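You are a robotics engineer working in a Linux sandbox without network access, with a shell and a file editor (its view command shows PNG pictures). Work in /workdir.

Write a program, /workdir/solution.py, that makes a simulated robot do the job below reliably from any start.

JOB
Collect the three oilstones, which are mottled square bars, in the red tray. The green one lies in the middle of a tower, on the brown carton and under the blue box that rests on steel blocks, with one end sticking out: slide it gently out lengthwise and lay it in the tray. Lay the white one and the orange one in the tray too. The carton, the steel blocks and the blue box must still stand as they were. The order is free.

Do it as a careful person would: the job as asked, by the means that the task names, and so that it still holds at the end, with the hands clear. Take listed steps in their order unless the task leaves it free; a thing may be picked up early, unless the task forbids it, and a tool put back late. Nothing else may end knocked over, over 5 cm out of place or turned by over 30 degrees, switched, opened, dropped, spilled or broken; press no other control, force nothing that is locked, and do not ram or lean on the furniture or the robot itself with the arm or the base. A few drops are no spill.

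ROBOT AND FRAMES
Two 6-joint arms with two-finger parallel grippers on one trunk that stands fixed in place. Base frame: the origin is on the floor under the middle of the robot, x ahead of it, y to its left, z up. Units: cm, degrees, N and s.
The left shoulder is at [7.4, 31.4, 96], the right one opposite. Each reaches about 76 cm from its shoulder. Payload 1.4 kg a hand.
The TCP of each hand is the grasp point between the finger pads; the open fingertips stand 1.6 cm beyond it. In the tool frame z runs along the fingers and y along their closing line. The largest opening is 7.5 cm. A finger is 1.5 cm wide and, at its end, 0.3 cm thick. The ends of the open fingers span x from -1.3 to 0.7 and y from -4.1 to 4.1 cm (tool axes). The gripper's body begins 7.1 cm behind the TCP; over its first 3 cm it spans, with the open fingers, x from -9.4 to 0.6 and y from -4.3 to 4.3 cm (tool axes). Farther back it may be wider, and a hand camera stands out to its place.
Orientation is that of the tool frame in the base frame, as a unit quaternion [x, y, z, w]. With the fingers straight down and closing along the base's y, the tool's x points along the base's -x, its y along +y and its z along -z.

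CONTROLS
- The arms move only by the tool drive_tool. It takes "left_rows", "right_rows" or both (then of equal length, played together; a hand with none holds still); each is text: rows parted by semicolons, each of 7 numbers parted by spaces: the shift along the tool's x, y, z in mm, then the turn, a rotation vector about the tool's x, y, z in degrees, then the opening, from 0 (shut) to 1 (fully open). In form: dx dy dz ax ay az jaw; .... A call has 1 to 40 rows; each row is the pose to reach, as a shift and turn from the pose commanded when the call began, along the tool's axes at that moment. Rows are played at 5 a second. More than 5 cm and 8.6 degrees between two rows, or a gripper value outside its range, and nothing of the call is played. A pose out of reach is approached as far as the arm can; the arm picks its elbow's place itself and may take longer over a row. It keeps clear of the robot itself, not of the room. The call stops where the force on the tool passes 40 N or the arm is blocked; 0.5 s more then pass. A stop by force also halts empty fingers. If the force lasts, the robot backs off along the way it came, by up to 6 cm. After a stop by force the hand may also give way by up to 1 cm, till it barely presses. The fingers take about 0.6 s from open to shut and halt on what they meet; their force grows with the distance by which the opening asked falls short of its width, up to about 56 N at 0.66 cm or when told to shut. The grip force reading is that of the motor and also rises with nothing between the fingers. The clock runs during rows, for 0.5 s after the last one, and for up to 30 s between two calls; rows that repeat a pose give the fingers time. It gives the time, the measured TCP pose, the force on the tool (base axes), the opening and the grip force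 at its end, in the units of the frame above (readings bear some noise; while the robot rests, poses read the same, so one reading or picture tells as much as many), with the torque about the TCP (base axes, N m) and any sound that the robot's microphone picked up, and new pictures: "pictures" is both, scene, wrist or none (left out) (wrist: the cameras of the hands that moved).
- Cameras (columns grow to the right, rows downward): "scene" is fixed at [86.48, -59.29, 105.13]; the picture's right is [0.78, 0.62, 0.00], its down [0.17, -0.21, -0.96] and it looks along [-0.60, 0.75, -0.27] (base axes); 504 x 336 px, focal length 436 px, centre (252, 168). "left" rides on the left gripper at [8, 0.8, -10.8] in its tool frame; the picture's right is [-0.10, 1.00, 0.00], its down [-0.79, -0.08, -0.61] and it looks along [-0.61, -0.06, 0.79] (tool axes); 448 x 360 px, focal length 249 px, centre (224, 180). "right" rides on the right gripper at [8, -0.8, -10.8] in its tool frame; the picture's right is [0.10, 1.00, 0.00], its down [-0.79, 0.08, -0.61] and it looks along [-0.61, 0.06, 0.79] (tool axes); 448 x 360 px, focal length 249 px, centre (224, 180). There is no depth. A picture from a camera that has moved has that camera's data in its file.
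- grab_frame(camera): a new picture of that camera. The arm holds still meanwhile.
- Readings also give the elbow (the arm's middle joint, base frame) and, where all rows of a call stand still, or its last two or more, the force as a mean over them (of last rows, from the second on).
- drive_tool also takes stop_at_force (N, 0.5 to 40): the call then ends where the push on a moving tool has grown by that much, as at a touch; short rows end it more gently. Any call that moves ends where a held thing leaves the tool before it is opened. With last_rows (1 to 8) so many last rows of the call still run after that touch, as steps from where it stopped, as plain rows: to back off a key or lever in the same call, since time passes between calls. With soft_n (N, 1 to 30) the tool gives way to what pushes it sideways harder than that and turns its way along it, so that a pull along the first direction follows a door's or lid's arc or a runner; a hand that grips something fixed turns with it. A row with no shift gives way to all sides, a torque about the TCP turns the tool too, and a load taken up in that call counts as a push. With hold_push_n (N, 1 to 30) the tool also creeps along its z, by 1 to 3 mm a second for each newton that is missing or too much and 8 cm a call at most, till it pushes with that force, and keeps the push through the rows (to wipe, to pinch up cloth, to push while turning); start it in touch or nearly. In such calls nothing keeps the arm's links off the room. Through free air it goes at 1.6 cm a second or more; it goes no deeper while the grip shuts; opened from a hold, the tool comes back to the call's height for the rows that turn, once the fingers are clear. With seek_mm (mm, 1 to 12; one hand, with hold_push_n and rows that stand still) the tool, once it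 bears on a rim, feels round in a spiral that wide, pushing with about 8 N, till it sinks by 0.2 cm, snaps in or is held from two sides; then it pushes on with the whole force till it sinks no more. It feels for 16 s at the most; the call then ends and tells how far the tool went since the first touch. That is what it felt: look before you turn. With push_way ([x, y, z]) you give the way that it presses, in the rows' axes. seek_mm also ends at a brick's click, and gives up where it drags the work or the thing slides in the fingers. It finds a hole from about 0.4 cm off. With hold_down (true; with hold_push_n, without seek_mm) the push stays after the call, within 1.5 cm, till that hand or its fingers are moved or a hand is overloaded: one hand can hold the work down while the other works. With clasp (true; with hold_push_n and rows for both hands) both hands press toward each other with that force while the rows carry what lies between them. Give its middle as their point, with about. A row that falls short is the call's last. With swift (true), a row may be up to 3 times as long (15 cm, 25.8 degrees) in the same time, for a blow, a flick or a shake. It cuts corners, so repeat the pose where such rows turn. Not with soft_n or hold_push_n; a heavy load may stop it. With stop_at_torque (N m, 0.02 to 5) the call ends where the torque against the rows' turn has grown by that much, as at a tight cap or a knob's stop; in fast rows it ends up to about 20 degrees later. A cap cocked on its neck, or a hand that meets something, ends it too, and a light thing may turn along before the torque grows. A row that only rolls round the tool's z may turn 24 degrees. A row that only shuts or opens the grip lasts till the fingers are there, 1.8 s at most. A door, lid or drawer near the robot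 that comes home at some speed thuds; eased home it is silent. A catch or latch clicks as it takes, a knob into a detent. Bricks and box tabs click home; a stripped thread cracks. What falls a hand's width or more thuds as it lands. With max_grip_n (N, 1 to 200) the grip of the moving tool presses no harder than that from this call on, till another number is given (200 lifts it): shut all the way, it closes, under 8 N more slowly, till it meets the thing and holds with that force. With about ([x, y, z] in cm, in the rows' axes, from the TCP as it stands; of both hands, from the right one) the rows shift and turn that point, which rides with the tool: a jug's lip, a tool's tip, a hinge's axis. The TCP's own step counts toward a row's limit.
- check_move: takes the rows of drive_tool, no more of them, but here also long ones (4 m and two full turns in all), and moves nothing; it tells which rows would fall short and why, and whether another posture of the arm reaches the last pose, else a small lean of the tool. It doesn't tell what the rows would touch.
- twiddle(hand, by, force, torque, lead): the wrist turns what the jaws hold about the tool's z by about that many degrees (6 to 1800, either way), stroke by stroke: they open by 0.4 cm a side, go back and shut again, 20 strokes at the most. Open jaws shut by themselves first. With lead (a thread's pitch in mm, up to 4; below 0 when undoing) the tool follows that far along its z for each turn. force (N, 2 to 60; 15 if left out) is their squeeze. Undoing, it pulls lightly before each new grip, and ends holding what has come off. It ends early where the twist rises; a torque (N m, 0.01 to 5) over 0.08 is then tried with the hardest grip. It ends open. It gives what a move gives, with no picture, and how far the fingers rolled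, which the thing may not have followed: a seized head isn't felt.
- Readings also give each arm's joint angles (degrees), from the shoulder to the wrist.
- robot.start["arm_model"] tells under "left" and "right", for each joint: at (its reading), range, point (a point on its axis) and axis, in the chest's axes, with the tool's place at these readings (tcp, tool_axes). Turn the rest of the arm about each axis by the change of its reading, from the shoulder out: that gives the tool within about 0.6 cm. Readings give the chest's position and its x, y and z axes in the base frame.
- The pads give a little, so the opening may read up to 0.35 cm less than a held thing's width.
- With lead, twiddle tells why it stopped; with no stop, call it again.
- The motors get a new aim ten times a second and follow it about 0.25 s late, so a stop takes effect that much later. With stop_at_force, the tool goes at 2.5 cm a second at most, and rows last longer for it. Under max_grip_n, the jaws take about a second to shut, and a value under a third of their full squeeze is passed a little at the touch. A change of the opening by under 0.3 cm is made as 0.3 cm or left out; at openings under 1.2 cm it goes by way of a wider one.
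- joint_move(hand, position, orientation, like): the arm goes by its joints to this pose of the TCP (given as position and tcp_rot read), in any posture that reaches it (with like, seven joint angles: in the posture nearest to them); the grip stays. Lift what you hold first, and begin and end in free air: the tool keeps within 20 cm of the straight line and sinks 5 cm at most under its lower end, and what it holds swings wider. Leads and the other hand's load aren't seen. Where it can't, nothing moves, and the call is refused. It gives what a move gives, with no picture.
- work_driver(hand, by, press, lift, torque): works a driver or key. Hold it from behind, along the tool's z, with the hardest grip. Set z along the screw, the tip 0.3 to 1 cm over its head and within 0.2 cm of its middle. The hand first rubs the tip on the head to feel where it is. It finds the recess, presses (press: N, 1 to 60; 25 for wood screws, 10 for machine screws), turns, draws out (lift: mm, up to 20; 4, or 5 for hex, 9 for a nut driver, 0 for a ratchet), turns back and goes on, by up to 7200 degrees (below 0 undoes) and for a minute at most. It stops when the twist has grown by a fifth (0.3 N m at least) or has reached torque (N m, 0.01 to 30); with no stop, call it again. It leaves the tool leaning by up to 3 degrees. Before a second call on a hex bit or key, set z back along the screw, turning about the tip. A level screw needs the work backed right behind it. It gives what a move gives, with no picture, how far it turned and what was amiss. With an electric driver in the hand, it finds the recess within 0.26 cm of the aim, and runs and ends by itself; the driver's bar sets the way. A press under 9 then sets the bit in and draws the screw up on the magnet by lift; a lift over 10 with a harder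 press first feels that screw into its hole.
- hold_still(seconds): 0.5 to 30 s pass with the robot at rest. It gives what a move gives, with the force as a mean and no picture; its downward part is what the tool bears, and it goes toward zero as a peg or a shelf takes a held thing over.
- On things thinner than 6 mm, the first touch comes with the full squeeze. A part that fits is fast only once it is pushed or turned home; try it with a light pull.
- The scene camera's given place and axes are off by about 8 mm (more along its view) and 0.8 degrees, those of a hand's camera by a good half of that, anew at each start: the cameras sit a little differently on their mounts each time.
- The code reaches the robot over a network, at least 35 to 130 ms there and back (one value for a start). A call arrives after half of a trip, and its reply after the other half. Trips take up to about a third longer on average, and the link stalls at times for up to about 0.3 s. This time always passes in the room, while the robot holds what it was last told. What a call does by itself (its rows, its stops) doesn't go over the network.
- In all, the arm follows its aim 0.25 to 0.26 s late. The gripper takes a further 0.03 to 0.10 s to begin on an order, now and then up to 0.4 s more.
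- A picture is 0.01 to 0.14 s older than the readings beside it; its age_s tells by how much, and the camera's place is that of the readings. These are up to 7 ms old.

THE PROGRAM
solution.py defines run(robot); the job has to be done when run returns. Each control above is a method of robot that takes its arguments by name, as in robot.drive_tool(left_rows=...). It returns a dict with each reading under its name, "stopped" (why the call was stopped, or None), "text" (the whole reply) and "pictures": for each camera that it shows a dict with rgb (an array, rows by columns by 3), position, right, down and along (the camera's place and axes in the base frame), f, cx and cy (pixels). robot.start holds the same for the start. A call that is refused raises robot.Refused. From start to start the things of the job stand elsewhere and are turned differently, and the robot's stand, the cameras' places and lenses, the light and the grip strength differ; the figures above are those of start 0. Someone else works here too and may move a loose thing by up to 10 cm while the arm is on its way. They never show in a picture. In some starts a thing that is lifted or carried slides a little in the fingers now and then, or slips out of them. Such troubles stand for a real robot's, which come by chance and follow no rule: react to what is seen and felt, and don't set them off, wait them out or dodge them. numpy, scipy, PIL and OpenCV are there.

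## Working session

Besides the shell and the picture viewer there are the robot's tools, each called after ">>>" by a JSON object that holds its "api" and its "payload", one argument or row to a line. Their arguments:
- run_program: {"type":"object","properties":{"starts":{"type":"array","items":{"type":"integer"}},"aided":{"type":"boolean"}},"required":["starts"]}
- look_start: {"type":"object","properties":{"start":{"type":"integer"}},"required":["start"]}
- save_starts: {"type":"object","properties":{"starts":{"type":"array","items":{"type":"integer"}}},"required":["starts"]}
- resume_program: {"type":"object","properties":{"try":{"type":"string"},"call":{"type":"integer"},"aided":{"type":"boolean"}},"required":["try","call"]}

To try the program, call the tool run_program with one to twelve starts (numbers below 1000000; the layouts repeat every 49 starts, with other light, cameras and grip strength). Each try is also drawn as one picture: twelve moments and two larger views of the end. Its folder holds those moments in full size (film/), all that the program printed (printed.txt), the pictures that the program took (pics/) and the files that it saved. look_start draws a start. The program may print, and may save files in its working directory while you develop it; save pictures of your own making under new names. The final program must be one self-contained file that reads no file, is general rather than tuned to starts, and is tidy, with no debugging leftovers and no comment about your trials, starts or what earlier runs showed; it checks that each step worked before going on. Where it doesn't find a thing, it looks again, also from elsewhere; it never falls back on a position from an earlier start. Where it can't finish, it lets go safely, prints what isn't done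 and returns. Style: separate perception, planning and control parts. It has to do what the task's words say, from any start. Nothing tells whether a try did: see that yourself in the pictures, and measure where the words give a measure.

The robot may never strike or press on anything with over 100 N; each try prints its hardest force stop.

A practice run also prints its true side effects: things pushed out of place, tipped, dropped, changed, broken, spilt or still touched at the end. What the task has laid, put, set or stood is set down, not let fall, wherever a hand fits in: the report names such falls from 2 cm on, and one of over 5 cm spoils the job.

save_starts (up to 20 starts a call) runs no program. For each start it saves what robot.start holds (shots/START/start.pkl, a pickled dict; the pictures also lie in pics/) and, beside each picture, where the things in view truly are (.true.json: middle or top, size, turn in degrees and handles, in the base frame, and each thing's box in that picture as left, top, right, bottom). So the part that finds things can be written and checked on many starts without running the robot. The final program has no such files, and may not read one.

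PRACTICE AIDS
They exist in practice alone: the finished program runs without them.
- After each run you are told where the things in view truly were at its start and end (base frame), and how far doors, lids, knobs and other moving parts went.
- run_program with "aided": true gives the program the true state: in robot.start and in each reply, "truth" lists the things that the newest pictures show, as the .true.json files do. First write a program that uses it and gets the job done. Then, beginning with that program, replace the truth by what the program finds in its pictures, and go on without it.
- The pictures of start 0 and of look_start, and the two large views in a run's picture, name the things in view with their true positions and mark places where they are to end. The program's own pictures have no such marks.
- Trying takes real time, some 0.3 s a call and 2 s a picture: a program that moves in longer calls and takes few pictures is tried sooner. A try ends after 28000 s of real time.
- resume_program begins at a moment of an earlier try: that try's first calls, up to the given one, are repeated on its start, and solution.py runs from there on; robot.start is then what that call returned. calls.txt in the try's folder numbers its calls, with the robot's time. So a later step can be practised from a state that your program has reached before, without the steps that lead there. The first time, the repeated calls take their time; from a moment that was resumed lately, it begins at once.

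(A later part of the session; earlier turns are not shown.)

```bash
cd /workdir && cat src/e_job.py
```

```text
# ==============================================================================
# The job
# ==============================================================================

MAX_STEPS = 60
MAX_SEARCHES = 3
MAX_VIEWS = 6       # of a stone that has to be found again
MAX_RETAKES = 6     # failures with a stone, after which it is no longer taken out of the tray
MAX_LAYINGS = 3     # tries at the tray before a stone is set down and taken anew
SEARCH_TARGETS = grid((45, 65), (-35, -12, 12, 33), (BENCH_Z,))


def same_ends(first, second):
    """Whether two pairs of points agree within a centimetre, in either order."""
    return np.linalg.norm(first[:, None] - second, axis=2).min(1).max() < 1


class Job:
    """Decides on the next step from what is believed, carries it out and checks it."""

    def __init__(self, robot):
        self.robot = robot
        self.world = World(robot.start)
        self.planner = Planner(self.world)
        self.hands = {side: Hand(robot, self.world, side) for side in SIDES}
        self.active = None          # the hand that works over the bench
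        self.way_out = None         # the shift that takes it out of close quarters
        self.doubted = set()        # stones that have to be found again
        self.fallen = set()         # stones that slipped out and have not been set down since
        self.failures = dict.fromkeys(STONES, 0)
        self.surveyed, self.tray_checked = False, True
        self.searches = self.layings = 0

    # ---- moving and looking

    def look(self, camera, sought=(), tumbled=False):
        data = self.robot.grab_frame(camera=camera)["pictures"][camera]
        return Finder(self.world, self.world.picture(camera, data)).observe(sought, tumbled)

    def travel(self, side, goal, opening):
        """Takes an empty hand to a pose, with the fingers no wider on the way than need be."""
        hand = self.hands[side]
        hand.open(min(opening, hand.width()))
        path = self.planner.route(side, goal)
        if path is None:
            self.way_out = self.way_out if self.way_out is not None else 4 * UP
            raise Setback(f"no clear path for the {side} hand")
        hand.follow(path)
        hand.open(opening)

    def park(self, side):
        self.travel(side, self.planner.parked(side), FULL_OPENING)

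    def use(self, side):
        """Gives the bench over to one hand."""
        if self.active not in (None, side):
            self.park(self.active)
        self.active = side
        return self.hands[side]

    def view(self, target, sought, side=None, tumbled=False):
        """Looks at a point from above; gives what was seen."""
        side = side or ("left" if target[1] > (-12 if self.active == "left" else 12) else "right")
        pose = self.planner.viewpoint(side, target)
        if pose is None:
            return []
        self.use(side)
        self.travel(side, pose, FULL_OPENING)
        return self.look(side, sought, tumbled)

    def survey(self):
        """Finds the things, and lets each hand's camera see enough to calibrate its arm."""
        self.look("scene", ["carton", "tray"])
        for side in SIDES:
            self.active = side
            self.park(side)
        tray, tower = (self.world.place_of(name) for name in ("tray", "green"))
        between = (tray + tower) / 2 * (1 - UP) + BENCH_Z * UP
        self.active = None
        for side, target in (("left", between), ("left", tower), ("left", tray),
                             ("right", between), ("right", tray), ("right", tray - 20 * Y)):
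            self.view(target, ["carton", "tray", *self.world.missing()], side)
        self.surveyed = True

    def search(self):
        """Looks all over the bench for what is missing."""
        self.searches += 1
        self.look("scene", [name for name in self.world.missing() if name not in STONES])
        for target in self.planner.random.permutation(SEARCH_TARGETS):
            if self.world.missing():
                self.view(target, self.world.missing())

    def find_again(self, name):
        """Looks for a stone round where it was, from side after side, till two views agree."""
        sought = [name, "carton"] if self.world.in_tower(name) else [name]
        self.doubted.discard(name)
        sightings = []
        for _ in range(MAX_VIEWS):
            if name in self.view(self.world.place_of(name), sought, tumbled=True):
                sightings.append(self.world.ends(name))
                if len(sightings) > 1 and same_ends(*sightings[-2:]):
                    return
        if not sightings and not self.world.in_tower(name):
            self.world.forget(name)

    def check_tray(self):
        """Looks from above at the stones in the tray, since laying one may nudge the others."""
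        laid, seen = set(filter(self.world.in_tray, STONES)), set()
        for _ in range(3):
            if not seen >= {"tray", *laid}:
                seen.update(self.view(self.world.place_of("tray"), ["tray", *laid]))
        self.doubted |= laid - seen
        self.tray_checked = True
        if "tray" not in seen:
            self.world.forget("tray")

    # ---- taking a stone

    def approach(self, name, pick):
        """Comes up to a stone by stages and looks at each, since it may be moved meanwhile."""
        hand, planned = self.use(pick.side), self.world.pose(name)
        strict = self.failures[name] % 2 == 0
        must_see = APPROACH[:1 if self.world.in_tower(name) else 2] if strict else ()
        for distance in APPROACH:
            goal = nudge(self.world.pose(name) @ pick.offset @ pick.grasp, distance * pick.back)
            if distance == APPROACH[0]:
                self.travel(pick.side, goal, pick.opening)
            else:
                self.way_out = (APPROACH[0] - distance) * pick.back
                hand.glide(goal)
            if hand.settle(goal, 0.15 + 0.04 * distance) > 0.8 + 0.1 * distance:
                raise Setback(f"the {name} stone is out of reach")
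            if name not in self.look(pick.side, [name]) and distance in must_see:
                self.doubted.add(name)
                raise Setback(f"the {name} stone is not to be seen")
            if max(np.divide(span(gap(planned, self.world.pose(name))), (1.8, 8))) > 1:
                raise Changed(f"the {name} stone is not where it was")
        hand.settle(self.world.pose(name) @ pick.offset @ pick.grasp)

    def take(self, name):
        pick = self.planner.pick(name, unrest=max(self.failures[name] - 1, 0))
        if pick is None:
            self.failures[name] += 2
            self.view(self.world.place_of(name), [name])
            raise Setback(f"the {name} stone offers no grasp")
        if self.world.in_tower(name):
            self.view(self.world.place_of(name), ["carton"], pick.side)
        self.approach(name, pick)
        hand, taken = self.hands[pick.side], self.world.pose(name) @ pick.offset
        hand.shut()
        if not hand.holding():
            if not self.world.in_tower(name) or self.failures[name] > 3:
                self.world.loosen(name)
                self.doubted.add(name)
            raise Setback(f"the {name} stone was missed")
        self.world.grip(name, pick.side, taken)
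        self.way_out, self.layings = None, 0
        if not self.world.in_tower(name):
            hand.shift(LIFT * UP)

    def slide_out(self, name):
        """Draws the held stone out of the tower along its length, in short and checked steps."""
        side = self.world.things[name].holder
        hand = self.hands[side]
        self.look(side)
        for pose in self.planner.slide(name):
            goal = pose @ invert(self.world.load(side))
            hand.glide(goal, 0.4)
            if hand.settle(goal, 0.3, 2) > 1.2 or not hand.holding():
                raise Setback(f"the {name} stone does not follow the hand")

    # ---- laying it down

    def bring(self, name):
        """Carries the held stone over a place for it; gives that place."""
        side = self.world.things[name].holder
        self.look(side)
        regrasp = self.layings > MAX_LAYINGS
        for place in self.planner.places(name, unrest=self.layings // 2, regrasp=regrasp):
            path = self.planner.route(side, self.planner.tool_over(name, place, LIFT))
            if path is not None:
                self.hands[side].follow(path)
                return place
        self.way_out = 2 * UP
        raise Setback(f"the {name} stone has no place in reach")

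    def lay(self, name):
        side = self.world.things[name].holder
        hand = self.hands[side]
        self.layings += 1
        place = self.bring(name)
        over = self.planner.tool_over(name, place, LIFT)
        hand.settle(over, 0.5, 2)
        if "tray" not in self.look(side) and place.in_tray:
            self.look("scene", ["tray"])
        if self.layings < 5 and not self.planner.still_good(name, place, over):
            raise Changed(f"the place for the {name} stone has changed")
        hand.settle(self.planner.tool_over(name, place, LIFT), 0.3, 2)
        self.way_out, goal = LIFT * UP, self.planner.tool_over(name, place, 0.15)
        hand.glide(goal, 0.6)
        if hand.settle(goal, 0.3, 3) > min(0.8 + 0.2 * self.layings, 2) or not hand.holding():
            raise Setback(f"the {name} stone did not get to its place")
        self.let_go(name)
        if name not in self.look(side, [name]) and not place.in_tray:
            self.doubted.add(name)

    def let_go(self, name):
        """Hands the stone's weight over to what is below it, opens and rises."""
        hand = self.hands[self.world.things[name].holder]
        roll = abs(self.world.tool(hand.side)[2, 1])
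        hand.relax()
        self.world.release(name)
        self.fallen.discard(name)
        self.way_out, self.tray_checked = LIFT * UP, False
        hand.open(RELEASE_OPENING + 2 * roll)
        hand.shift(LIFT * UP, 0.7)
        self.way_out = None

    # ---- the whole

    def attempt(self, action, name):
        """Does something with a stone, and keeps count of the failures with it."""
        try:
            action(name)
        except Setback as setback:
            self.failures[name] += not isinstance(setback, Changed)
            raise

    def take_stock(self, setback):
        """Notes a lost stone, and backs away from close quarters or from what blocks the arm."""
        way_out, self.way_out = self.way_out, None
        if self.active is None:
            return
        hand, held = self.hands[self.active], self.world.held()
        if held and not hand.holding():
            way_out = 5 * self.planner.way_off(held)
            self.world.release(held)
            self.doubted.add(held)
            self.fallen.add(held)
            self.tray_checked = False
        if hand.jaw == 0 and not hand.holding():
            hand.open(4.4)
        if way_out is not None:
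            hand.shift(way_out)
        if isinstance(setback, Blocked) and not hand.holding():
            self.park(self.active)

    def undone(self):
        return [name for name in STONES
                if name in self.doubted | self.fallen or not self.world.in_tray(name)]

    def waiting(self):
        """The stones to be taken; one that fell into the tray stays if it defies the hands."""
        return [name for name in self.undone() if name not in self.world.missing()
                and not (self.world.in_tray(name) and self.failures[name] > MAX_RETAKES)]

    def next_stone(self):
        """A waiting stone, or one in the tray that has to make room for it."""
        name = min(self.waiting(), key=lambda stone: self.failures[stone] // 3)
        movable = [other for other in self.planner.in_the_way(name)
                   if self.failures[other] <= MAX_RETAKES]
        if movable:
            name = min(movable, key=lambda stone: self.failures[stone] // 3)
            self.failures[name] += 2
        return name

    def step(self):
        """Does what comes next; gives whether there is nothing more to do."""
        held, missing = self.world.held(), self.world.missing()
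        if not self.surveyed:
            self.survey()
        elif held and not self.hands[self.active].holding():
            raise Setback(f"the {held} stone slipped out")
        elif held:
            self.attempt(self.slide_out if self.world.in_tower(held) else self.lay, held)
        elif self.doubted:
            self.find_again(min(self.doubted))
        elif not self.tray_checked:
            self.check_tray()
        elif missing and self.searches < MAX_SEARCHES:
            self.search()
        elif self.waiting() and "tray" not in missing and "carton" not in missing:
            self.attempt(self.take, self.next_stone())
        else:
            return True
        return False

    def finish(self):
        """Sets down what is still held and takes the hand away."""
        held = self.world.held()
        if held and self.hands[self.active].holding():
            self.hands[self.active].shift(-self.planner.depth_below(held) * UP, 0.6)
            self.let_go(held)
        if self.active:
            self.park(self.active)
        return True

    def repeat(self, action, times):
        """Goes on with an action till it tells that it is through."""
        for _ in range(times):
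            try:
                if action():
                    return
            except Setback as setback:
                print(setback)
                with suppress(Setback):
                    self.take_stock(setback)

    def work(self):
        self.repeat(self.step, MAX_STEPS)
        self.repeat(self.finish, 4)
        if self.undone():
            print("Not done: these stones are yet to be laid:", ", ".join(self.undone()))
        else:
            print("Done: the three stones lie in the tray.")


def run(robot):
    Job(robot).work()
```

>>> {"api": "run_program", "payload": {
  "starts": [26,30,22,10,44,45,13,7,19,20],
  "aided": true
}}

```text
start 26: the program ran to its end; ended at 415 s after 256 calls; force stops 0; side effects: none; picture: runs/021_start26/film.png
truly, at the start (base frame, cm): oilstone middle [76.6, 25.9, 82.2], turned -90.0 degrees; reject tray top [70.0, -8.5, 71.5], turned -10.0 degrees; oilstone middle [77.2, 14.2, 72.2], turned -161.0 degrees; oilstone middle [64.2, -34.0, 72.2], turned -86.0 degrees; spares box middle [71.6, 32.0, 88.0], turned -90.0 degrees
truly, at the end (base frame, cm): oilstone middle [68.3, -12.3, 72.7], turned 171.0 degrees; reject tray top [70.0, -8.5, 71.5], turned -9.0 degrees; oilstone middle [69.8, -4.4, 72.7], turned 171.0 degrees; oilstone middle [68.1, -8.3, 72.7], turned -9.0 degrees; spares box middle [71.6, 32.0, 88.0], turned -90.0 degrees
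[256] Done: the three stones lie in the tray.

start 30: the program ran to its end; ended at 317 s after 167 calls; force stops 0; side effects: none; picture: runs/021_start30/film.png
truly, at the start (base frame, cm): oilstone middle [72.8, 20.9, 82.2], turned -90.0 degrees; reject tray top [68.5, -12.4, 71.5], turned 70.0 degrees; oilstone middle [52.0, 5.5, 72.2], turned -101.0 degrees; oilstone middle [74.1, -35.3, 72.2], turned -8.0 degrees; spares box middle [67.8, 27.0, 88.0], turned -90.0 degrees; reject tray middle [68.5, -12.4, 72.2], turned 70.0 degrees
truly, at the end (base frame, cm): oilstone middle [68.7, -12.4, 72.7], turned 176.0 degrees; reject tray top [68.5, -12.4, 71.5], turned 70.0 degrees; oilstone middle [71.1, -7.7, 72.7], turned 175.0 degrees; oilstone middle [67.0, -18.1, 72.7], turned -20.0 degrees; spares box middle [67.8, 27.0, 88.0], turned -90.0 degrees
[18] the first loose stone is not where it was
[75] the second loose stone did not get to its place
[167] Done: the three stones lie in the tray.

start 22: the program ran to its end; ended at 309 s after 150 calls; force stops 0; side effects: none; picture: runs/021_start22/film.png
truly, at the start (base frame, cm): oilstone middle [71.8, 20.9, 82.2], turned -90.0 degrees; reject tray top [71.7, -1.2, 71.5], turned -89.0 degrees; oilstone middle [55.4, 11.5, 72.2], turned 136.0 degrees; oilstone middle [57.7, -36.2, 72.2], turned 114.0 degrees; spares box middle [66.8, 27.0, 88.0], turned -90.0 degrees
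truly, at the end (base frame, cm): oilstone middle [71.6, -5.1, 72.7], turned -163.0 degrees; reject tray top [71.7, -1.2, 71.5], turned -89.0 degrees; oilstone middle [71.6, 4.5, 72.7], turned -178.0 degrees; oilstone middle [71.7, -1.2, 72.7], turned -165.0 degrees; spares box middle [66.8, 27.0, 88.0], turned -90.0 degrees
[124] the green stone is not where it was
[150] Done: the three stones lie in the tray.

start 10: the program ran to its end; ended at 267 s after 139 calls; force stops 0; side effects: none; picture: runs/021_start10/film.png
truly, at the start (base frame, cm): oilstone middle [64.1, 30.9, 82.2], turned -90.0 degrees; reject tray top [72.0, -0.9, 71.5], turned 87.0 degrees; oilstone middle [48.1, 13.7, 72.2], turned -137.0 degrees; oilstone middle [56.6, -15.6, 72.2], turned 90.0 degrees; spares box middle [59.1, 37.0, 88.0], turned -90.0 degrees; steel block blank middle [59.1, 37.0, 82.0], turned -90.0 degrees; carton middle [63.6, 35.0, 76.0], turned -85.0 degrees; steel block blank middle [68.1, 37.0, 84.0], turned -90.0 degrees; steel block blank middle [68.1, 37.0, 82.0], turned -90.0 degrees
truly, at the end (base frame, cm): oilstone middle [72.4, 4.8, 72.7], turned 175.0 degrees; reject tray top [72.0, -0.9, 71.5], turned 87.0 degrees; oilstone middle [72.2, -0.8, 72.7], turned -169.0 degrees; oilstone middle [71.7, -6.6, 72.7], turned -3.0 degrees; spares box middle [59.1, 37.0, 88.0], turned -90.0 degrees
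[139] Done: the three stones lie in the tray.

start 44: the program ran to its end; ended at 304 s after 155 calls; force stops 0; side effects: none; picture: runs/021_start44/film.png
truly, at the start (base frame, cm): oilstone middle [65.9, 30.9, 82.2], turned -90.0 degrees; reject tray top [59.3, -3.3, 71.5], turned 95.0 degrees; oilstone middle [69.1, 16.8, 72.2], turned 78.0 degrees; oilstone middle [52.5, -25.9, 72.2], turned -79.0 degrees; spares box middle [60.9, 37.0, 88.0], turned -90.0 degrees; reject tray middle [59.3, -3.3, 72.2], turned 95.0 degrees; steel block blank middle [60.9, 37.0, 82.0], turned -90.0 degrees; carton middle [65.4, 35.0, 76.0], turned -85.0 degrees; steel block blank middle [69.9, 37.0, 84.0], turned -90.0 degrees; steel block blank middle [69.9, 37.0, 82.0], turned -90.0 degrees
truly, at the end (base frame, cm): oilstone middle [59.3, -3.4, 72.7], turned -175.0 degrees; reject tray top [59.3, -3.3, 71.5], turned 95.0 degrees; oilstone middle [58.7, 2.5, 72.7], turned 5.0 degrees; oilstone middle [59.9, -9.1, 72.7], turned 6.0 degrees; spares box middle [60.9, 37.0, 88.0], turned -90.0 degrees; steel block blank middle [60.9, 37.0, 82.0], turned -90.0 degrees
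[155] Done: the three stones lie in the tray.

start 45: the program ran to its end; ended at 316 s after 151 calls; force stops 0; side effects: none; picture: runs/021_start45/film.png
truly, at the start (base frame, cm): oilstone middle [61.5, 25.9, 82.2], turned -90.0 degrees; reject tray top [66.6, -1.0, 71.5], turned 134.0 degrees; oilstone middle [43.2, 17.1, 72.2], turned -11.0 degrees; oilstone middle [58.5, -21.6, 72.2], turned -109.0 degrees; spares box middle [56.5, 32.0, 88.0], turned -90.0 degrees; steel block blank middle [56.5, 32.0, 84.0], turned -90.0 degrees; steel block blank middle [56.5, 32.0, 82.0], turned -90.0 degrees; steel block blank middle [65.5, 32.0, 84.0], turned -90.0 degrees; steel block blank middle [65.5, 32.0, 82.0], turned -90.0 degrees; carton middle [61.0, 30.0, 76.0], turned -85.0 degrees
truly, at the end (base frame, cm): oilstone middle [68.3, 2.8, 72.7], turned 134.0 degrees; reject tray top [66.6, -1.0, 71.5], turned 134.0 degrees; oilstone middle [66.9, -0.5, 72.7], turned -43.0 degrees; oilstone middle [64.1, -2.1, 72.7], turned 134.0 degrees; spares box middle [56.5, 32.0, 88.0], turned -90.0 degrees; steel block blank middle [56.5, 32.0, 84.0], turned -90.0 degrees; steel block blank middle [56.5, 32.0, 82.0], turned -90.0 degrees; carton middle [61.0, 30.0, 76.0], turned -85.0 degrees
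[151] Done: the three stones lie in the tray.

start 13: the program ran to its end; ended at 309 s after 152 calls; force stops 0; side effects: none; picture: runs/021_start13/film.png
truly, at the start (base frame, cm): oilstone middle [67.1, 30.9, 82.2], turned -90.0 degrees; reject tray top [69.4, -7.4, 71.5], turned -107.0 degrees; oilstone middle [43.4, 13.5, 72.2], turned 116.0 degrees; oilstone middle [64.3, -32.0, 72.2], turned 170.0 degrees; spares box middle [62.1, 37.0, 88.0], turned -90.0 degrees; steel block blank middle [62.1, 37.0, 84.0], turned -90.0 degrees; steel block blank middle [62.1, 37.0, 82.0], turned -90.0 degrees; reject tray middle [69.4, -7.4, 72.2], turned -107.0 degrees; carton middle [66.6, 35.0, 76.0], turned -85.0 degrees; steel block blank middle [71.1, 37.0, 84.0], turned -90.0 degrees; steel block blank middle [71.1, 37.0, 82.0], turned -90.0 degrees
truly, at the end (base frame, cm): oilstone middle [68.2, -12.3, 72.7], turned -2.0 degrees; reject tray top [69.4, -7.4, 71.5], turned -107.0 degrees; oilstone middle [71.3, -2.4, 72.7], turned 163.0 degrees; oilstone middle [69.9, -7.5, 72.7], turned 178.0 degrees; spares box middle [62.1, 37.0, 88.0], turned -90.0 degrees; steel block blank middle [62.1, 37.0, 84.0], turned -90.0 degrees; steel block blank middle [62.1, 37.0, 82.0], turned -90.0 degrees
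[152] Done: the three stones lie in the tray.

start 7: the program ran to its end; ended at 307 s after 154 calls; force stops 0; side effects: none; picture: runs/021_start7/film.png
truly, at the start (base frame, cm): oilstone middle [62.8, 25.9, 82.2], turned -90.0 degrees; reject tray top [68.1, -4.9, 71.5], turned -16.0 degrees; oilstone middle [47.0, 19.7, 72.2], turned -72.0 degrees; oilstone middle [60.7, -25.1, 72.2], turned -145.0 degrees; spares box middle [57.8, 32.0, 88.0], turned -90.0 degrees; steel block blank middle [57.8, 32.0, 84.0], turned -90.0 degrees; steel block blank middle [57.8, 32.0, 82.0], turned -90.0 degrees
truly, at the end (base frame, cm): oilstone middle [67.9, -0.8, 72.7], turned 164.0 degrees; reject tray top [68.1, -4.9, 71.5], turned -16.0 degrees; oilstone middle [68.0, -5.2, 72.7], turned -17.0 degrees; oilstone middle [65.2, -8.3, 72.7], turned 164.0 degrees; spares box middle [57.8, 32.0, 88.0], turned -90.0 degrees; steel block blank middle [57.8, 32.0, 84.0], turned -90.0 degrees; steel block blank middle [57.8, 32.0, 82.0], turned -90.0 degrees
[154] Done: the three stones lie in the tray.

start 19: the program ran to its end; ended at 314 s after 150 calls; force stops 0; side effects: none; picture: runs/021_start19/film.png
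truly, at the start (base frame, cm): oilstone middle [58.1, 25.9, 82.2], turned -90.0 degrees; reject tray top [58.6, 0.8, 71.5], turned 96.0 degrees; oilstone middle [40.0, -0.8, 72.2], turned 176.0 degrees; oilstone middle [49.7, -24.6, 72.2], turned -52.0 degrees; spares box middle [53.1, 32.0, 88.0], turned -90.0 degrees; steel block blank middle [53.1, 32.0, 84.0], turned -90.0 degrees; steel block blank middle [53.1, 32.0, 82.0], turned -90.0 degrees; steel block blank middle [62.1, 32.0, 84.0], turned -90.0 degrees; steel block blank middle [62.1, 32.0, 82.0], turned -90.0 degrees; carton middle [57.6, 30.0, 76.0], turned -85.0 degrees
truly, at the end (base frame, cm): oilstone middle [58.4, 0.8, 72.7], turned 6.0 degrees; reject tray top [58.6, 0.8, 71.5], turned 96.0 degrees; oilstone middle [58.0, 6.5, 72.7], turned -174.0 degrees; oilstone middle [59.1, -5.0, 72.7], turned 7.0 degrees; spares box middle [53.1, 32.0, 88.0], turned -90.0 degrees; steel block blank middle [53.1, 32.0, 84.0], turned -90.0 degrees; steel block blank middle [53.1, 32.0, 82.0], turned -90.0 degrees; steel block blank middle [62.1, 32.0, 84.0], turned -90.0 degrees; carton middle [57.6, 30.0, 76.0], turned -85.0 degrees; steel block blank middle [62.1, 32.0, 82.0], turned -90.0 degrees
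[150] Done: the three stones lie in the tray.

start 20: the program ran to its end; ended at 302 s after 152 calls; force stops 0; side effects: none; picture: runs/021_start20/film.png
truly, at the start (base frame, cm): oilstone middle [54.1, 25.9, 82.2], turned -90.0 degrees; reject tray top [55.5, -2.1, 71.5], turned -177.0 degrees; oilstone middle [35.0, 14.9, 72.2], turned 87.0 degrees; oilstone middle [57.2, -15.2, 72.2], turned -6.0 degrees; spares box middle [49.1, 32.0, 88.0], turned -90.0 degrees; reject tray middle [55.5, -2.1, 72.2], turned -177.0 degrees; steel block blank middle [49.1, 32.0, 84.0], turned -90.0 degrees; steel block blank middle [49.1, 32.0, 82.0], turned -90.0 degrees; steel block blank middle [58.1, 32.0, 84.0], turned -90.0 degrees; steel block blank middle [58.1, 32.0, 82.0], turned -90.0 degrees; carton middle [53.6, 30.0, 76.0], turned -85.0 degrees
truly, at the end (base frame, cm): oilstone middle [54.5, -5.9, 72.7], turned 3.0 degrees; reject tray top [55.5, -2.1, 71.5], turned -177.0 degrees; oilstone middle [55.3, -2.1, 72.7], turned 3.0 degrees; oilstone middle [53.2, 1.7, 72.7], turned 3.0 degrees; spares box middle [49.1, 32.0, 88.0], turned -90.0 degrees; steel block blank middle [49.1, 32.0, 84.0], turned -90.0 degrees; steel block blank middle [49.1, 32.0, 82.0], turned -90.0 degrees; steel block blank middle [58.1, 32.0, 84.0], turned -90.0 degrees; carton middle [53.6, 30.0, 76.0], turned -85.0 degrees; steel block blank middle [58.1, 32.0, 82.0], turned -90.0 degrees
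[152] Done: the three stones lie in the tray.
```

View /workdir/runs/021_start26/film.png

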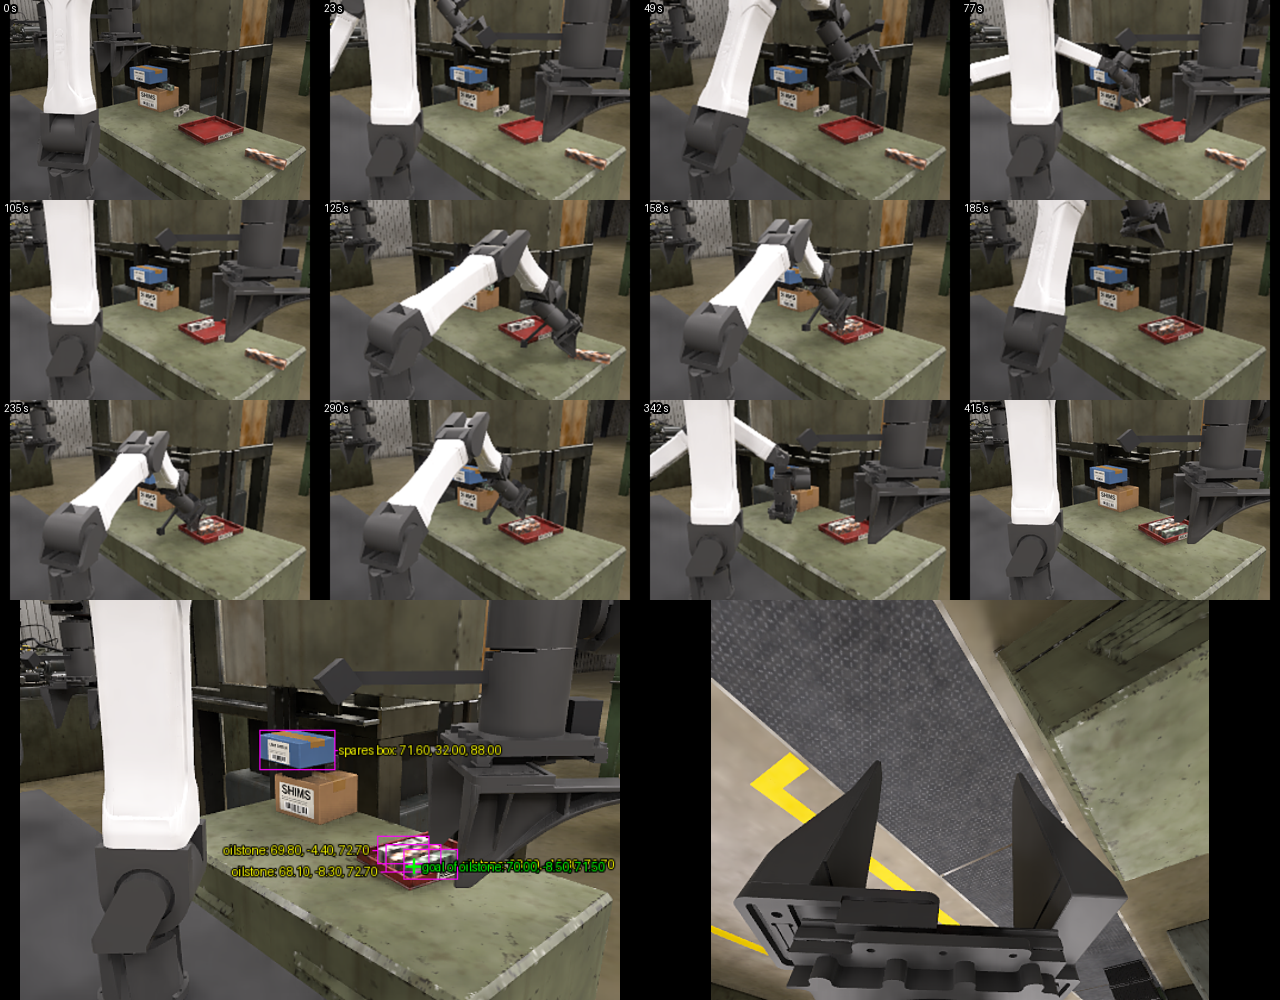

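```bash
cd /workdir && cp -r src dev/src_v5 && cat src/a_geometry.py src/d_control.py
```

```text
"""Collects three oilstones in a tray; the green one is slid out of its tower.

Perception fits box models to the edges in the pictures and calibrates the arms
on the way. Planning picks grasps, places and paths that are in reach and clear.
Control moves the hands and checks each step. Lengths are in cm and angles in
degrees; a pose is a 4 x 4 matrix, in the base frame unless said otherwise.
"""
import itertools
from collections import namedtuple
from contextlib import contextmanager, suppress
from functools import lru_cache

import cv2
import numpy as np
from scipy.spatial.transform import Rotation

# ==============================================================================
# Geometry
# ==============================================================================

X, Y, UP = np.eye(3)
SIDES = ("left", "right")
CORNERS = np.array(list(itertools.product((-1.0, 1.0), repeat=3)))


def unit(vector):
    return vector / (np.linalg.norm(vector, axis=-1, keepdims=True) + 1e-12)


def grid(*axes):
    """Every combination of the given values, one in each row."""
    return np.stack(np.meshgrid(*axes, indexing="ij"), -1).reshape(-1, len(axes)).astype(float)


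def make_pose(shift=(0, 0, 0), turn=(0, 0, 0)):
    """The pose (or poses) with a shift and a rotation vector."""
    shift, turn = np.broadcast_arrays(np.asarray(shift, float), np.radians(turn))
    angle = np.linalg.norm(turn, axis=-1)[..., None, None]
    cross = np.cross(np.eye(3), unit(turn)[..., None, :])
    pose = np.zeros(shift.shape[:-1] + (4, 4))
    pose[..., :3, :3] = np.eye(3) + np.sin(angle) * cross + (1 - np.cos(angle)) * cross @ cross
    pose[..., :3, 3] = shift
    pose[..., 3, 3] = 1
    return pose


def spin(axis, angle):
    return make_pose(turn=np.multiply.outer(angle, axis))


def axes_pose(position, *axes):
    pose = make_pose(position)
    pose[:3, :3] = Rotation.from_matrix(np.column_stack(axes)).as_matrix()
    return pose


def origin(pose):
    return pose[..., :3, 3]


def heading(pose):
    return np.degrees(np.arctan2(pose[..., 1, 0], pose[..., 0, 0]))


def invert(pose):
    return np.linalg.inv(pose)


def carry(pose, points):
    """Points given in a frame (or in many), seen from outside."""
    return points @ np.swapaxes(pose[..., :3, :3], -1, -2) + origin(pose)[..., None, :]


def nudge(pose, shift=(0, 0, 0), turn=(0, 0, 0)):
    """The pose shifted, and turned about its own origin, in the outer axes."""
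    moved = make_pose(shift, turn) @ pose
    moved[..., :3, 3] = origin(pose) + shift
    return moved


def gap(start, end):
    """The shift and turn that nudge one pose into another, as six numbers."""
    turn = Rotation.from_matrix(end[..., :3, :3] @ np.swapaxes(start[..., :3, :3], -1, -2))
    return np.concatenate([origin(end) - origin(start), turn.as_rotvec(degrees=True)], -1)


def span(change):
    """How far and by what angle such six numbers move a pose."""
    return np.linalg.norm(change[..., :3], axis=-1), np.linalg.norm(change[..., 3:], axis=-1)


def box_distance(local, half):
    """Signed distance from a box of points that are given in its frame."""
    over = np.abs(local) - half
    return np.linalg.norm(np.maximum(over, 0), axis=-1) + np.minimum(over.max(-1), 0)


def box_hides(eye, points, half):
    """Whether a box lies between the eye and the points, all in its frame."""
    rays = points - eye
    rays = np.where(np.abs(rays) < 1e-9, 1e-9, rays)
    first, second = (-half - eye) / rays, (half - eye) / rays
    enter, leave = np.minimum(first, second).max(-1), np.maximum(first, second).min(-1)
    return (enter < leave) & (enter < 1) & (leave > 0)


class Arm:
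    """Kinematics of one arm in closed form, for one pose or many."""

    SHOULDER, UPPER, FORE, LINK, HAND, TCP_OFFSET = 2.0, 26.4, 25.22, 7.4, 16.63, 4.4
    FORE_BEND = 13.76

    def __init__(self, side, start):
        model = start["arm_model"][side]
        self.limits = np.array(model["range"], float)[[0, 1, 3, 4, 5, 6]]
        self.base = np.array(start["chest position"]) + np.array(model["point"][0]) * [1, 1, 0]
        self.sense = model["axis"][0][2]

    def chain(self, joints):
        """The tool's pose, the elbow's place and the pose of the wrist link."""
        first, shoulder, elbow, pitch, swing, roll = np.moveaxis(joints, -1, 0)
        upper = (make_pose(self.base) @ spin(UP, self.sense * first)
                 @ make_pose(self.SHOULDER * X) @ spin(Y, shoulder - 90))
        fore = upper @ make_pose(self.UPPER * X) @ spin(Y, elbow - self.FORE_BEND)
        link = fore @ make_pose(self.FORE * X) @ spin(Y, pitch + self.FORE_BEND)
        tool = (link @ make_pose(self.LINK * X) @ spin(UP, self.sense * (90 - swing))
                @ spin(X, self.sense * roll) @ make_pose([self.HAND, 0, -self.TCP_OFFSET], 90 * Y))
        return tool, origin(fore), link

    def forward(self, joints):
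        return self.chain(joints)[0]

    def inverse(self, tool):
        """The joint angles for a pose, with the elbow never quite straight; and the reach left."""
        across, along = tool[..., :3, 0], tool[..., :3, 2]
        wrist = origin(tool) - self.HAND * along - self.TCP_OFFSET * across - self.base
        bearing = np.arctan2(wrist[..., 1], wrist[..., 0])
        cos, sin = np.cos(bearing), np.sin(bearing)
        pitch = np.arctan2(-along[..., 2], along[..., 0] * cos + along[..., 1] * sin)
        swing = np.arcsin(np.clip(along[..., 1] * cos - along[..., 0] * sin, -1, 1))
        out = np.hypot(wrist[..., 0], wrist[..., 1]) - self.SHOULDER - self.LINK * np.cos(pitch)
        rise = wrist[..., 2] + self.LINK * np.sin(pitch)
        chord = np.clip(np.hypot(out, rise), 2, self.UPPER + self.FORE - 0.1)
        excess = self.UPPER ** 2 - self.FORE ** 2
        upper = np.arctan2(rise, out) + np.arccos((chord ** 2 + excess) / (2 * self.UPPER * chord))
        fore = np.arctan2(rise, out) - np.arccos((chord ** 2 - excess) / (2 * self.FORE * chord))
        level = np.stack([-np.sin(pitch) * cos, -np.sin(pitch) * sin, -np.cos(pitch)], -1)
        roll = np.arctan2((across * np.cross(along, level)).sum(-1), (across * level).sum(-1))
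        joints = np.degrees(np.stack([self.sense * bearing, -upper, upper - fore, pitch + fore,
                                      -self.sense * swing, self.sense * roll], -1))
        joints += [0, 90, self.FORE_BEND, -self.FORE_BEND, 90, 0]
        return joints, self.UPPER + self.FORE - np.hypot(out, rise)

    def slack(self, tool, errors):
        """How far a pose lies inside the reach and the joint ranges (4 degrees count as 1 cm)."""
        joints, reach = self.inverse(tool)
        low, high = self.limits.T + errors
        return np.minimum(reach, np.minimum(joints - low, high - joints).min(-1) / 4)


# ==============================================================================
# Control
# ==============================================================================

JOINT_FRICTION = np.array([0.18, 0.72, 0.42, 0.33, 0.36, 0.3])   # usual lag behind the aim
JOINT_STIFFNESS = np.radians([8000, 8000, 8000, 1000, 1000, 1000])   # N cm a degree
STONE_WEIGHT = 1.7
ROWS_PER_CALL = 40
HELD_WIDTH = (2.1, 2.7)     # what the fingers read with a stone, and nothing else, between them


class Setback(Exception):
    """A step did not work; the job takes stock and goes on from what is then the case."""


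class Changed(Setback):
    """The things are no longer as they were when the step was planned."""


class Slipped(Setback):
    """The robot felt a thing leave the fingers."""


class Blocked(Setback):
    """The arm could not get to a pose."""


class Hand:
    """Drives one hand to true poses, making up for the friction and the give of its joints."""

    def __init__(self, robot, world, side):
        self.robot, self.world, self.side = robot, world, side
        self.arm = world.arms[side]
        self.aim = read_pose(robot.start, side)
        self.jaw = min(world.opening[side] / FULL_OPENING, 1)
        self.lags = np.outer((-1, 1), JOINT_FRICTION)   # of each joint, turning back and forth
        self.allowance = np.zeros(6)                    # the part of the aim that bears the load

    def _play(self, poses):
        for first in range(0, len(poses), ROWS_PER_CALL):
            part = poses[first:first + ROWS_PER_CALL]
            changes = gap(np.eye(4), invert(self.aim) @ part) * [10, 10, 10, 1, 1, 1]
            rows = "; ".join(" ".join(f"{value:.3f}" for value in (*change, self.jaw))
                             for change in changes)
            try:
                reply = self.robot.drive_tool(**{self.side + "_rows": rows})
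            except self.robot.Refused as refusal:
                raise Setback(f"a move of the {self.side} hand was refused: {refusal}") from None
            self.world.read(reply)
            self.aim = part[-1]
            if reply["stopped"]:
                self.aim, self.allowance = read_pose(reply, self.side), np.zeros(6)
                kind = Slipped if "left the tool" in reply["stopped"] else Setback
                raise kind(f"the {self.side} hand was stopped: {reply['stopped']}")
            if "out of reach" in reply["text"]:
                self._aim_afresh(reply)
                raise Blocked(f"the {self.side} hand fell short")

    def _aim_afresh(self, reply):
        """Makes the present pose the commanded one, which a row that fell short left unknown."""
        self.aim, self.allowance = read_pose(reply, self.side), np.zeros(6)
        with suppress(self.robot.Refused):
            self.world.read(self.robot.joint_move(
                hand=self.side, position=list(reply[self.side + "_position"]),
                orientation=list(reply[self.side + "_tcp_rot"]),
                like=list(reply[self.side + "_joint angles"])))

    def _lag(self):
        return self.arm.inverse(self.aim)[0] - self.allowance - self.world.joints[self.side]

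    def _sag(self, joints):
        """How far the weight of a held stone pulls each joint back, in each posture."""
        load = self.world.load(self.side)
        if load is None:
            return np.zeros_like(joints)
        nudged = joints[:, None] + np.vstack([np.zeros(6), np.eye(6)])
        heights = origin(self.arm.forward(nudged) @ load)[..., 2]
        return STONE_WEIGHT * np.degrees(heights[:, 1:] - heights[:, :1]) / JOINT_STIFFNESS

    def follow(self, path):
        """Runs along a path, leading each joint by the lag that it last showed that way."""
        now, lag = self.world.joints[self.side], self._lag()
        joints = self.world.readings_for(self.side, path)
        travel = joints - np.vstack([now, now, now, joints])[:len(path)]
        way = np.sign(travel) * (np.abs(travel) > 0.05)
        lead = self.lags.mean(0) + 0.4 * way * (self.lags[1] - self.lags[0])
        small = np.where(way == 0, lag, way * np.maximum(way * lead, way * lag))
        lead = np.where(np.abs(joints - now) < 2, small, lead)
        lead, sag = np.clip(lead, -3 * JOINT_FRICTION, 3 * JOINT_FRICTION), self._sag(joints)
        low, high = self.arm.limits.T
        poses = [self.aim, *self.arm.forward(np.clip(joints + lead + sag, low + 0.3, high - 0.3))]
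        self.allowance = sag[-1]
        self._play(np.vstack([straight(a, b, 4.5, 8) for a, b in zip(poses, poses[1:])]))
        shown = np.clip(self._lag(), -2 * JOINT_FRICTION, 2 * JOINT_FRICTION)
        self.lags += 0.5 * (shown - self.lags) * (np.outer((-1, 1), travel[-1]) > 1.2)

    def settle(self, goal, tolerance=0.15, tries=4):
        """Corrects the hand's pose till it is at the goal; gives the distance that is left."""
        for _ in range(tries):
            distance, angle = span(gap(self.world.tool(self.side), goal))
            if distance < tolerance and angle < 5 * tolerance:
                break
            self.follow(goal[None])
        return span(gap(self.world.tool(self.side), goal))[0]

    def glide(self, goal, step=1.0):
        self.follow(straight(self.world.tool(self.side), goal, step))

    def shift(self, vector, step=1.0):
        """Moves the hand without turning it, as far as that is in reach."""
        goals = nudge(self.world.tool(self.side), np.outer((1, 0.75, 0.5, 0.25, 0), vector))
        goal = goals[np.minimum(self.world.slack(self.side, goals), 0.1).argmax()]
        self.glide(goal, step)
        self.settle(goal, 0.7, 2)

    def relax(self):
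        """Neither presses nor bears any more, so that a held stone comes to rest by its weight."""
        lead = np.clip(self._lag(), -JOINT_FRICTION, JOINT_FRICTION)
        self.allowance = np.zeros(6)
        self._play(straight(self.aim, self.arm.forward(self.world.joints[self.side] + lead), 1))

    def width(self):
        return self.jaw * FULL_OPENING

    def open(self, width):
        if abs(width - self.width()) > 0.15:
            self.jaw = width / FULL_OPENING
            self._play(np.array([self.aim] * 2))

    def shut(self):
        """Closes the fingers by stages, so that they meet a stone softly and ease it into line."""
        for width in (4.4, 3.4, 2.7, 0):
            if width < self.width():
                with suppress(Slipped):
                    self.open(width)

    def holding(self):
        return self.jaw == 0 and HELD_WIDTH[0] < self.world.opening[self.side] < HELD_WIDTH[1]
```

```bash
cd /workdir && dev/n 021_start26 60 256 150 | grep -v "^\[[0-9]*\] look" | head -70
```

```text
61: settle [-0.11 -0.07 0.11 0.07 0.4 0.16]
62: LOOK#17 r 1s s* d0.2/0.1 | s 0.97/0.10/0.3/1
62: PLACES second loose (True, ([ -1. , -1. , 0.55, -0. , -0. , 180. ])) cost 0.0
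64: settle [-0.1 0.09 -0.15 -0.14 0.24 0.21]
65: LOOK#18 r 4s t d0.3/0.3; f d0.3/0.3; s* d0.1/0.0 | t 0.71/0.53/0.8/3 f 0.88/0.48/0.9/0 s 0.95/-0.10/0.3/0
66: settle [-0.05 -0.1 -0.08 -0.09 0.18 -0.1 ]
67: settle [ 0.13 0.02 0.16 0.06 -0.24 0.13]
70: settle [-0.1 0.04 -0.54 0.04 -0.16 -0.09]
71: LOOK#19 r 1s t d0.3/0.1; f d0.3/0.2; s d0.4/0.6 | t 0.71/0.52/0.9/5 f 0.92/0.32/0.9/0 s 0.89/0.47/0.9/1
74: LOOK#20 r 1s t d0.6/0.4; f d0.6/0.4; s d0.6/0.5 | t 0.80/0.86/1.0/3 f 0.83/0.77/1.0/1 s 0.70/0.79/1.0/1
74: PICK second loose R s5.2 t44 o4 cost 0.0
77: settle [-0.08 -0.06 -0.24 -0.31 0.03 -0.01]
78: LOOK#21 r 1s t d0.3/0.6; f d0.2/0.6; s d0.3/0.6 | t 0.78/0.59/0.9/5 f 0.91/0.30/0.8/1 s 0.89/0.40/0.9/0
79: settle [ 0.01 0.08 0.18 0.26 -0.35 0.03]
80: LOOK#22 r 1s t d0.3/0.1; f d0.3/0.1; s d0.3/0.1 | t 0.71/0.58/0.8/5 f 0.94/0.18/0.6/2 s 0.88/0.21/0.9/2
81: settle [-0.02 0.01 0.12 -0.24 0.06 0.23]
82: LOOK#23 r 1s t d0.2/0.1; f d0.2/0.1; s d0.2/0.1 | t 0.74/0.50/0.7/2 f 0.77/0.00/0.3/0 s 0.90/0.23/0.9/2
82: settle [-0.03 0.04 -0.03 -0.19 -0.02 0.19]
85: SHUT 2.45
86: settle [ 0.17 -0.08 0.12 0.3 -0.63 0.07]
87: LOOK#24 r 1s t d0.1/0.0; f d0.1/0.1; s* d0.1/0.5 | t 0.69/0.61/0.7/0 f 0.88/0.51/0.9/0 s 0.86/0.12/0.3/0
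87: PLACES second loose (True, ([ -1. , -1. , 0.55, 0. , -0. , 180. ])) cost 0.0
88: settle [-0.22 -0.09 -0.43 -0.7 0.57 0.06]
89: LOOK#25 r 2s t d0.1/0.1; f d0.1/0.1; s* d0.0/0.1 | t 0.69/0.56/0.8/2 f 0.81/0.51/0.9/2 s 0.87/0.15/0.3/0
91: settle [ 0.08 -0.03 -0.05 0.28 -0.43 -0.32]
93: settle [ 0.03 0.07 0.02 -0.22 -0.41 -0.01]
96: settle [-0.05 -0.04 -0.39 -0.1 0.21 -0.05]
97: LOOK#26 r 1s t d0.1/0.1; f d0.1/0.1; s d0.1/0.3 | t 0.68/0.57/0.8/1 f 0.89/0.48/0.9/1 s 0.91/0.59/0.9/1
100: LOOK#27 r 3s t d0.5/0.5; f d0.5/0.5; s d0.5/0.4 | t 0.70/0.89/1.0/3 f 0.92/0.65/1.0/0 s 0.81/0.75/1.0/0
100: PICK first loose R s5.2 t49 o4 cost 0.0
102: settle [ 0.2 -0.24 -0.16 -0.38 0.17 -0.04]
103: LOOK#28 r 1s b d0.1/0.4; t d0.1/0.4; f d0.1/0.3; s d0.2/0.4 | c 0.91/0.00/0.2/0 t 0.78/0.59/0.9/2 f 0.90/0.37/0.9/1 s 0.90/0.17/0.7/0
104: settle [ 0.03 0.01 0.04 -0.11 -0.03 0.05]
105: LOOK#29 r 1s t d0.2/0.4; f d0.2/0.4; s d0.3/0.4 | t 0.71/0.59/0.7/7 f 0.87/0.28/0.9/3 s 0.91/-0.07/0.4/1
106: settle [-0.06 -0.01 0.1 -0.15 -0.32 0.11]
107: LOOK#30 r 1s t d0.1/0.1; f d0.1/0.2 | t 0.74/0.66/0.5/1 f 0.78/-0.04/0.9/2
111: settle [-0.08 0.03 -0.14 -0.03 0.1 0.2 ]
114: SHUT 2.45
115: settle [-0.02 0.08 -0.48 -0.11 0.2 0.22]
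116: LOOK#31 r 1s t d0.1/0.3; f* d0.2/0.0; s d0.2/0.3 | t 0.76/0.60/0.7/2 f 0.92/0.05/0.3/1 s 0.68/0.33/0.9/2
116: PLACES first loose (True, ([ -2. , 4. , 0.55, 0. , 0. , 180. ])) cost 0.0
117: settle [-0.09 0.06 -0.09 -0.1 0.11 0.15]
118: LOOK#32 r 2s t d0.1/0.2; f* d0.0/0.1; s d0.1/0.3 | t 0.68/0.60/0.7/1 f 0.88/0.05/0.3/0 s 0.77/0.36/0.9/2
118: settle [-0.12 -0.01 -0.12 -0.15 0.27 -0.03]
119: settle [ 0.04 0.15 0.07 0.24 0.05 -0.12]
122: settle [-0.05 -0.17 -0.38 -0.29 0.49 -0.16]
123: LOOK#33 r 2s t d0.1/0.2; f d0.1/0.8; s d0.1/0.2 | t 0.74/0.57/0.8/1 f 0.87/0.55/0.9/1 s 0.87/0.34/0.9/0
126: LOOK#34 r 5s b d0.0/0.2; t d0.1/0.2; f d0.1/0.2; s d0.1/0.2 | c 0.64/0.45/0.9/0 t 0.62/0.65/1.0/1 f 0.95/0.43/0.7/1 s 0.85/0.32/1.0/0
126: PICK first loose R s5.2 t49 r-11 o4 cost 0.0
128: settle [ 0.08 -0.03 -0.06 0.06 -0.21 0.18]
129: LOOK#35 r 1s b d0.2/0.3; t d0.1/0.3; f d0.1/0.2; s d0.1/0.3 | c 0.90/0.00/0.3/0 t 0.79/0.61/0.9/2 f 0.88/0.43/0.8/1 s 0.87/0.29/0.6/0
130: settle [-0.06 0.07 0.21 0.05 -0.09 0.42]
131: LOOK#36 r 1s t d0.2/0.4; f d0.2/0.5; s d0.2/0.4 | t 0.72/0.59/0.8/6 f 0.84/0.29/0.9/3 s 0.95/0.00/0.3/1
132: settle [-0.07 -0.02 0.08 0.06 -0.11 0.22]
133: LOOK#37 r 0s t d0.0/0.1; f d0.1/0.1 | t 0.71/0.69/0.6/1 f 0.82/0.05/0.9/4
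133: settle [-0.01 0.03 -0.02 0.13 -0.08 0.26]
135: SETBACK the right hand was stopped: stopped in row 1 (right hand): the held thing left the tool; the commanded pose is now the measured one
136: SHUT 2.45
137: settle [ 0.13 0.06 0.24 0.26 -0.36 -0.12]
138: LOOK#38 r 1s t d0.2/0.2; f* d0.2/0.2; s d0.2/0.3 | t 0.75/0.62/0.7/3 f 0.90/0.14/0.3/0 s 0.77/0.35/1.0/1
138: PLACES first loose (True, ([ -1. , 4. , 0.55, 0. , 0. , 180. ])) cost 0.0
140: settle [ 0.05 0.02 0.19 0.08 -0.29 -0.23]
141: LOOK#39 r 4s t d0.2/0.1; f* d0.0/0.1; s d0.2/0.1 | t 0.80/0.67/0.6/2 f 0.92/0.06/0.3/0 s 0.76/0.36/1.0/0
141: settle [ 0.18 -0.11 0.1 0.04 -0.47 -0.12]
145: settle [ 0.15 -0.07 0.14 0.13 -0.2 -0.2 ]
148: settle [0.19 0.09 0.26 0.21 0.18 0.09]
149: LOOK#40 r 1s t d0.2/0.2; f d0.2/0.4; s d0.2/0.2 | t 0.76/0.60/0.7/3 f 0.89/0.56/0.9/1 s 0.86/0.38/1.0/1
152: LOOK#41 r 1s b d0.1/0.3; t d0.2/0.3; f d0.3/0.3; s d0.2/0.3 | c 0.71/0.18/0.5/0 t 0.77/0.74/1.0/2 f 0.88/0.78/1.0/1 s 0.78/0.78/1.0/0
152: PICK second loose R s5.2 t49 o4 cost 0.0
155: settle [-0.05 -0.05 -0.12 0.07 0. -0.17]
```

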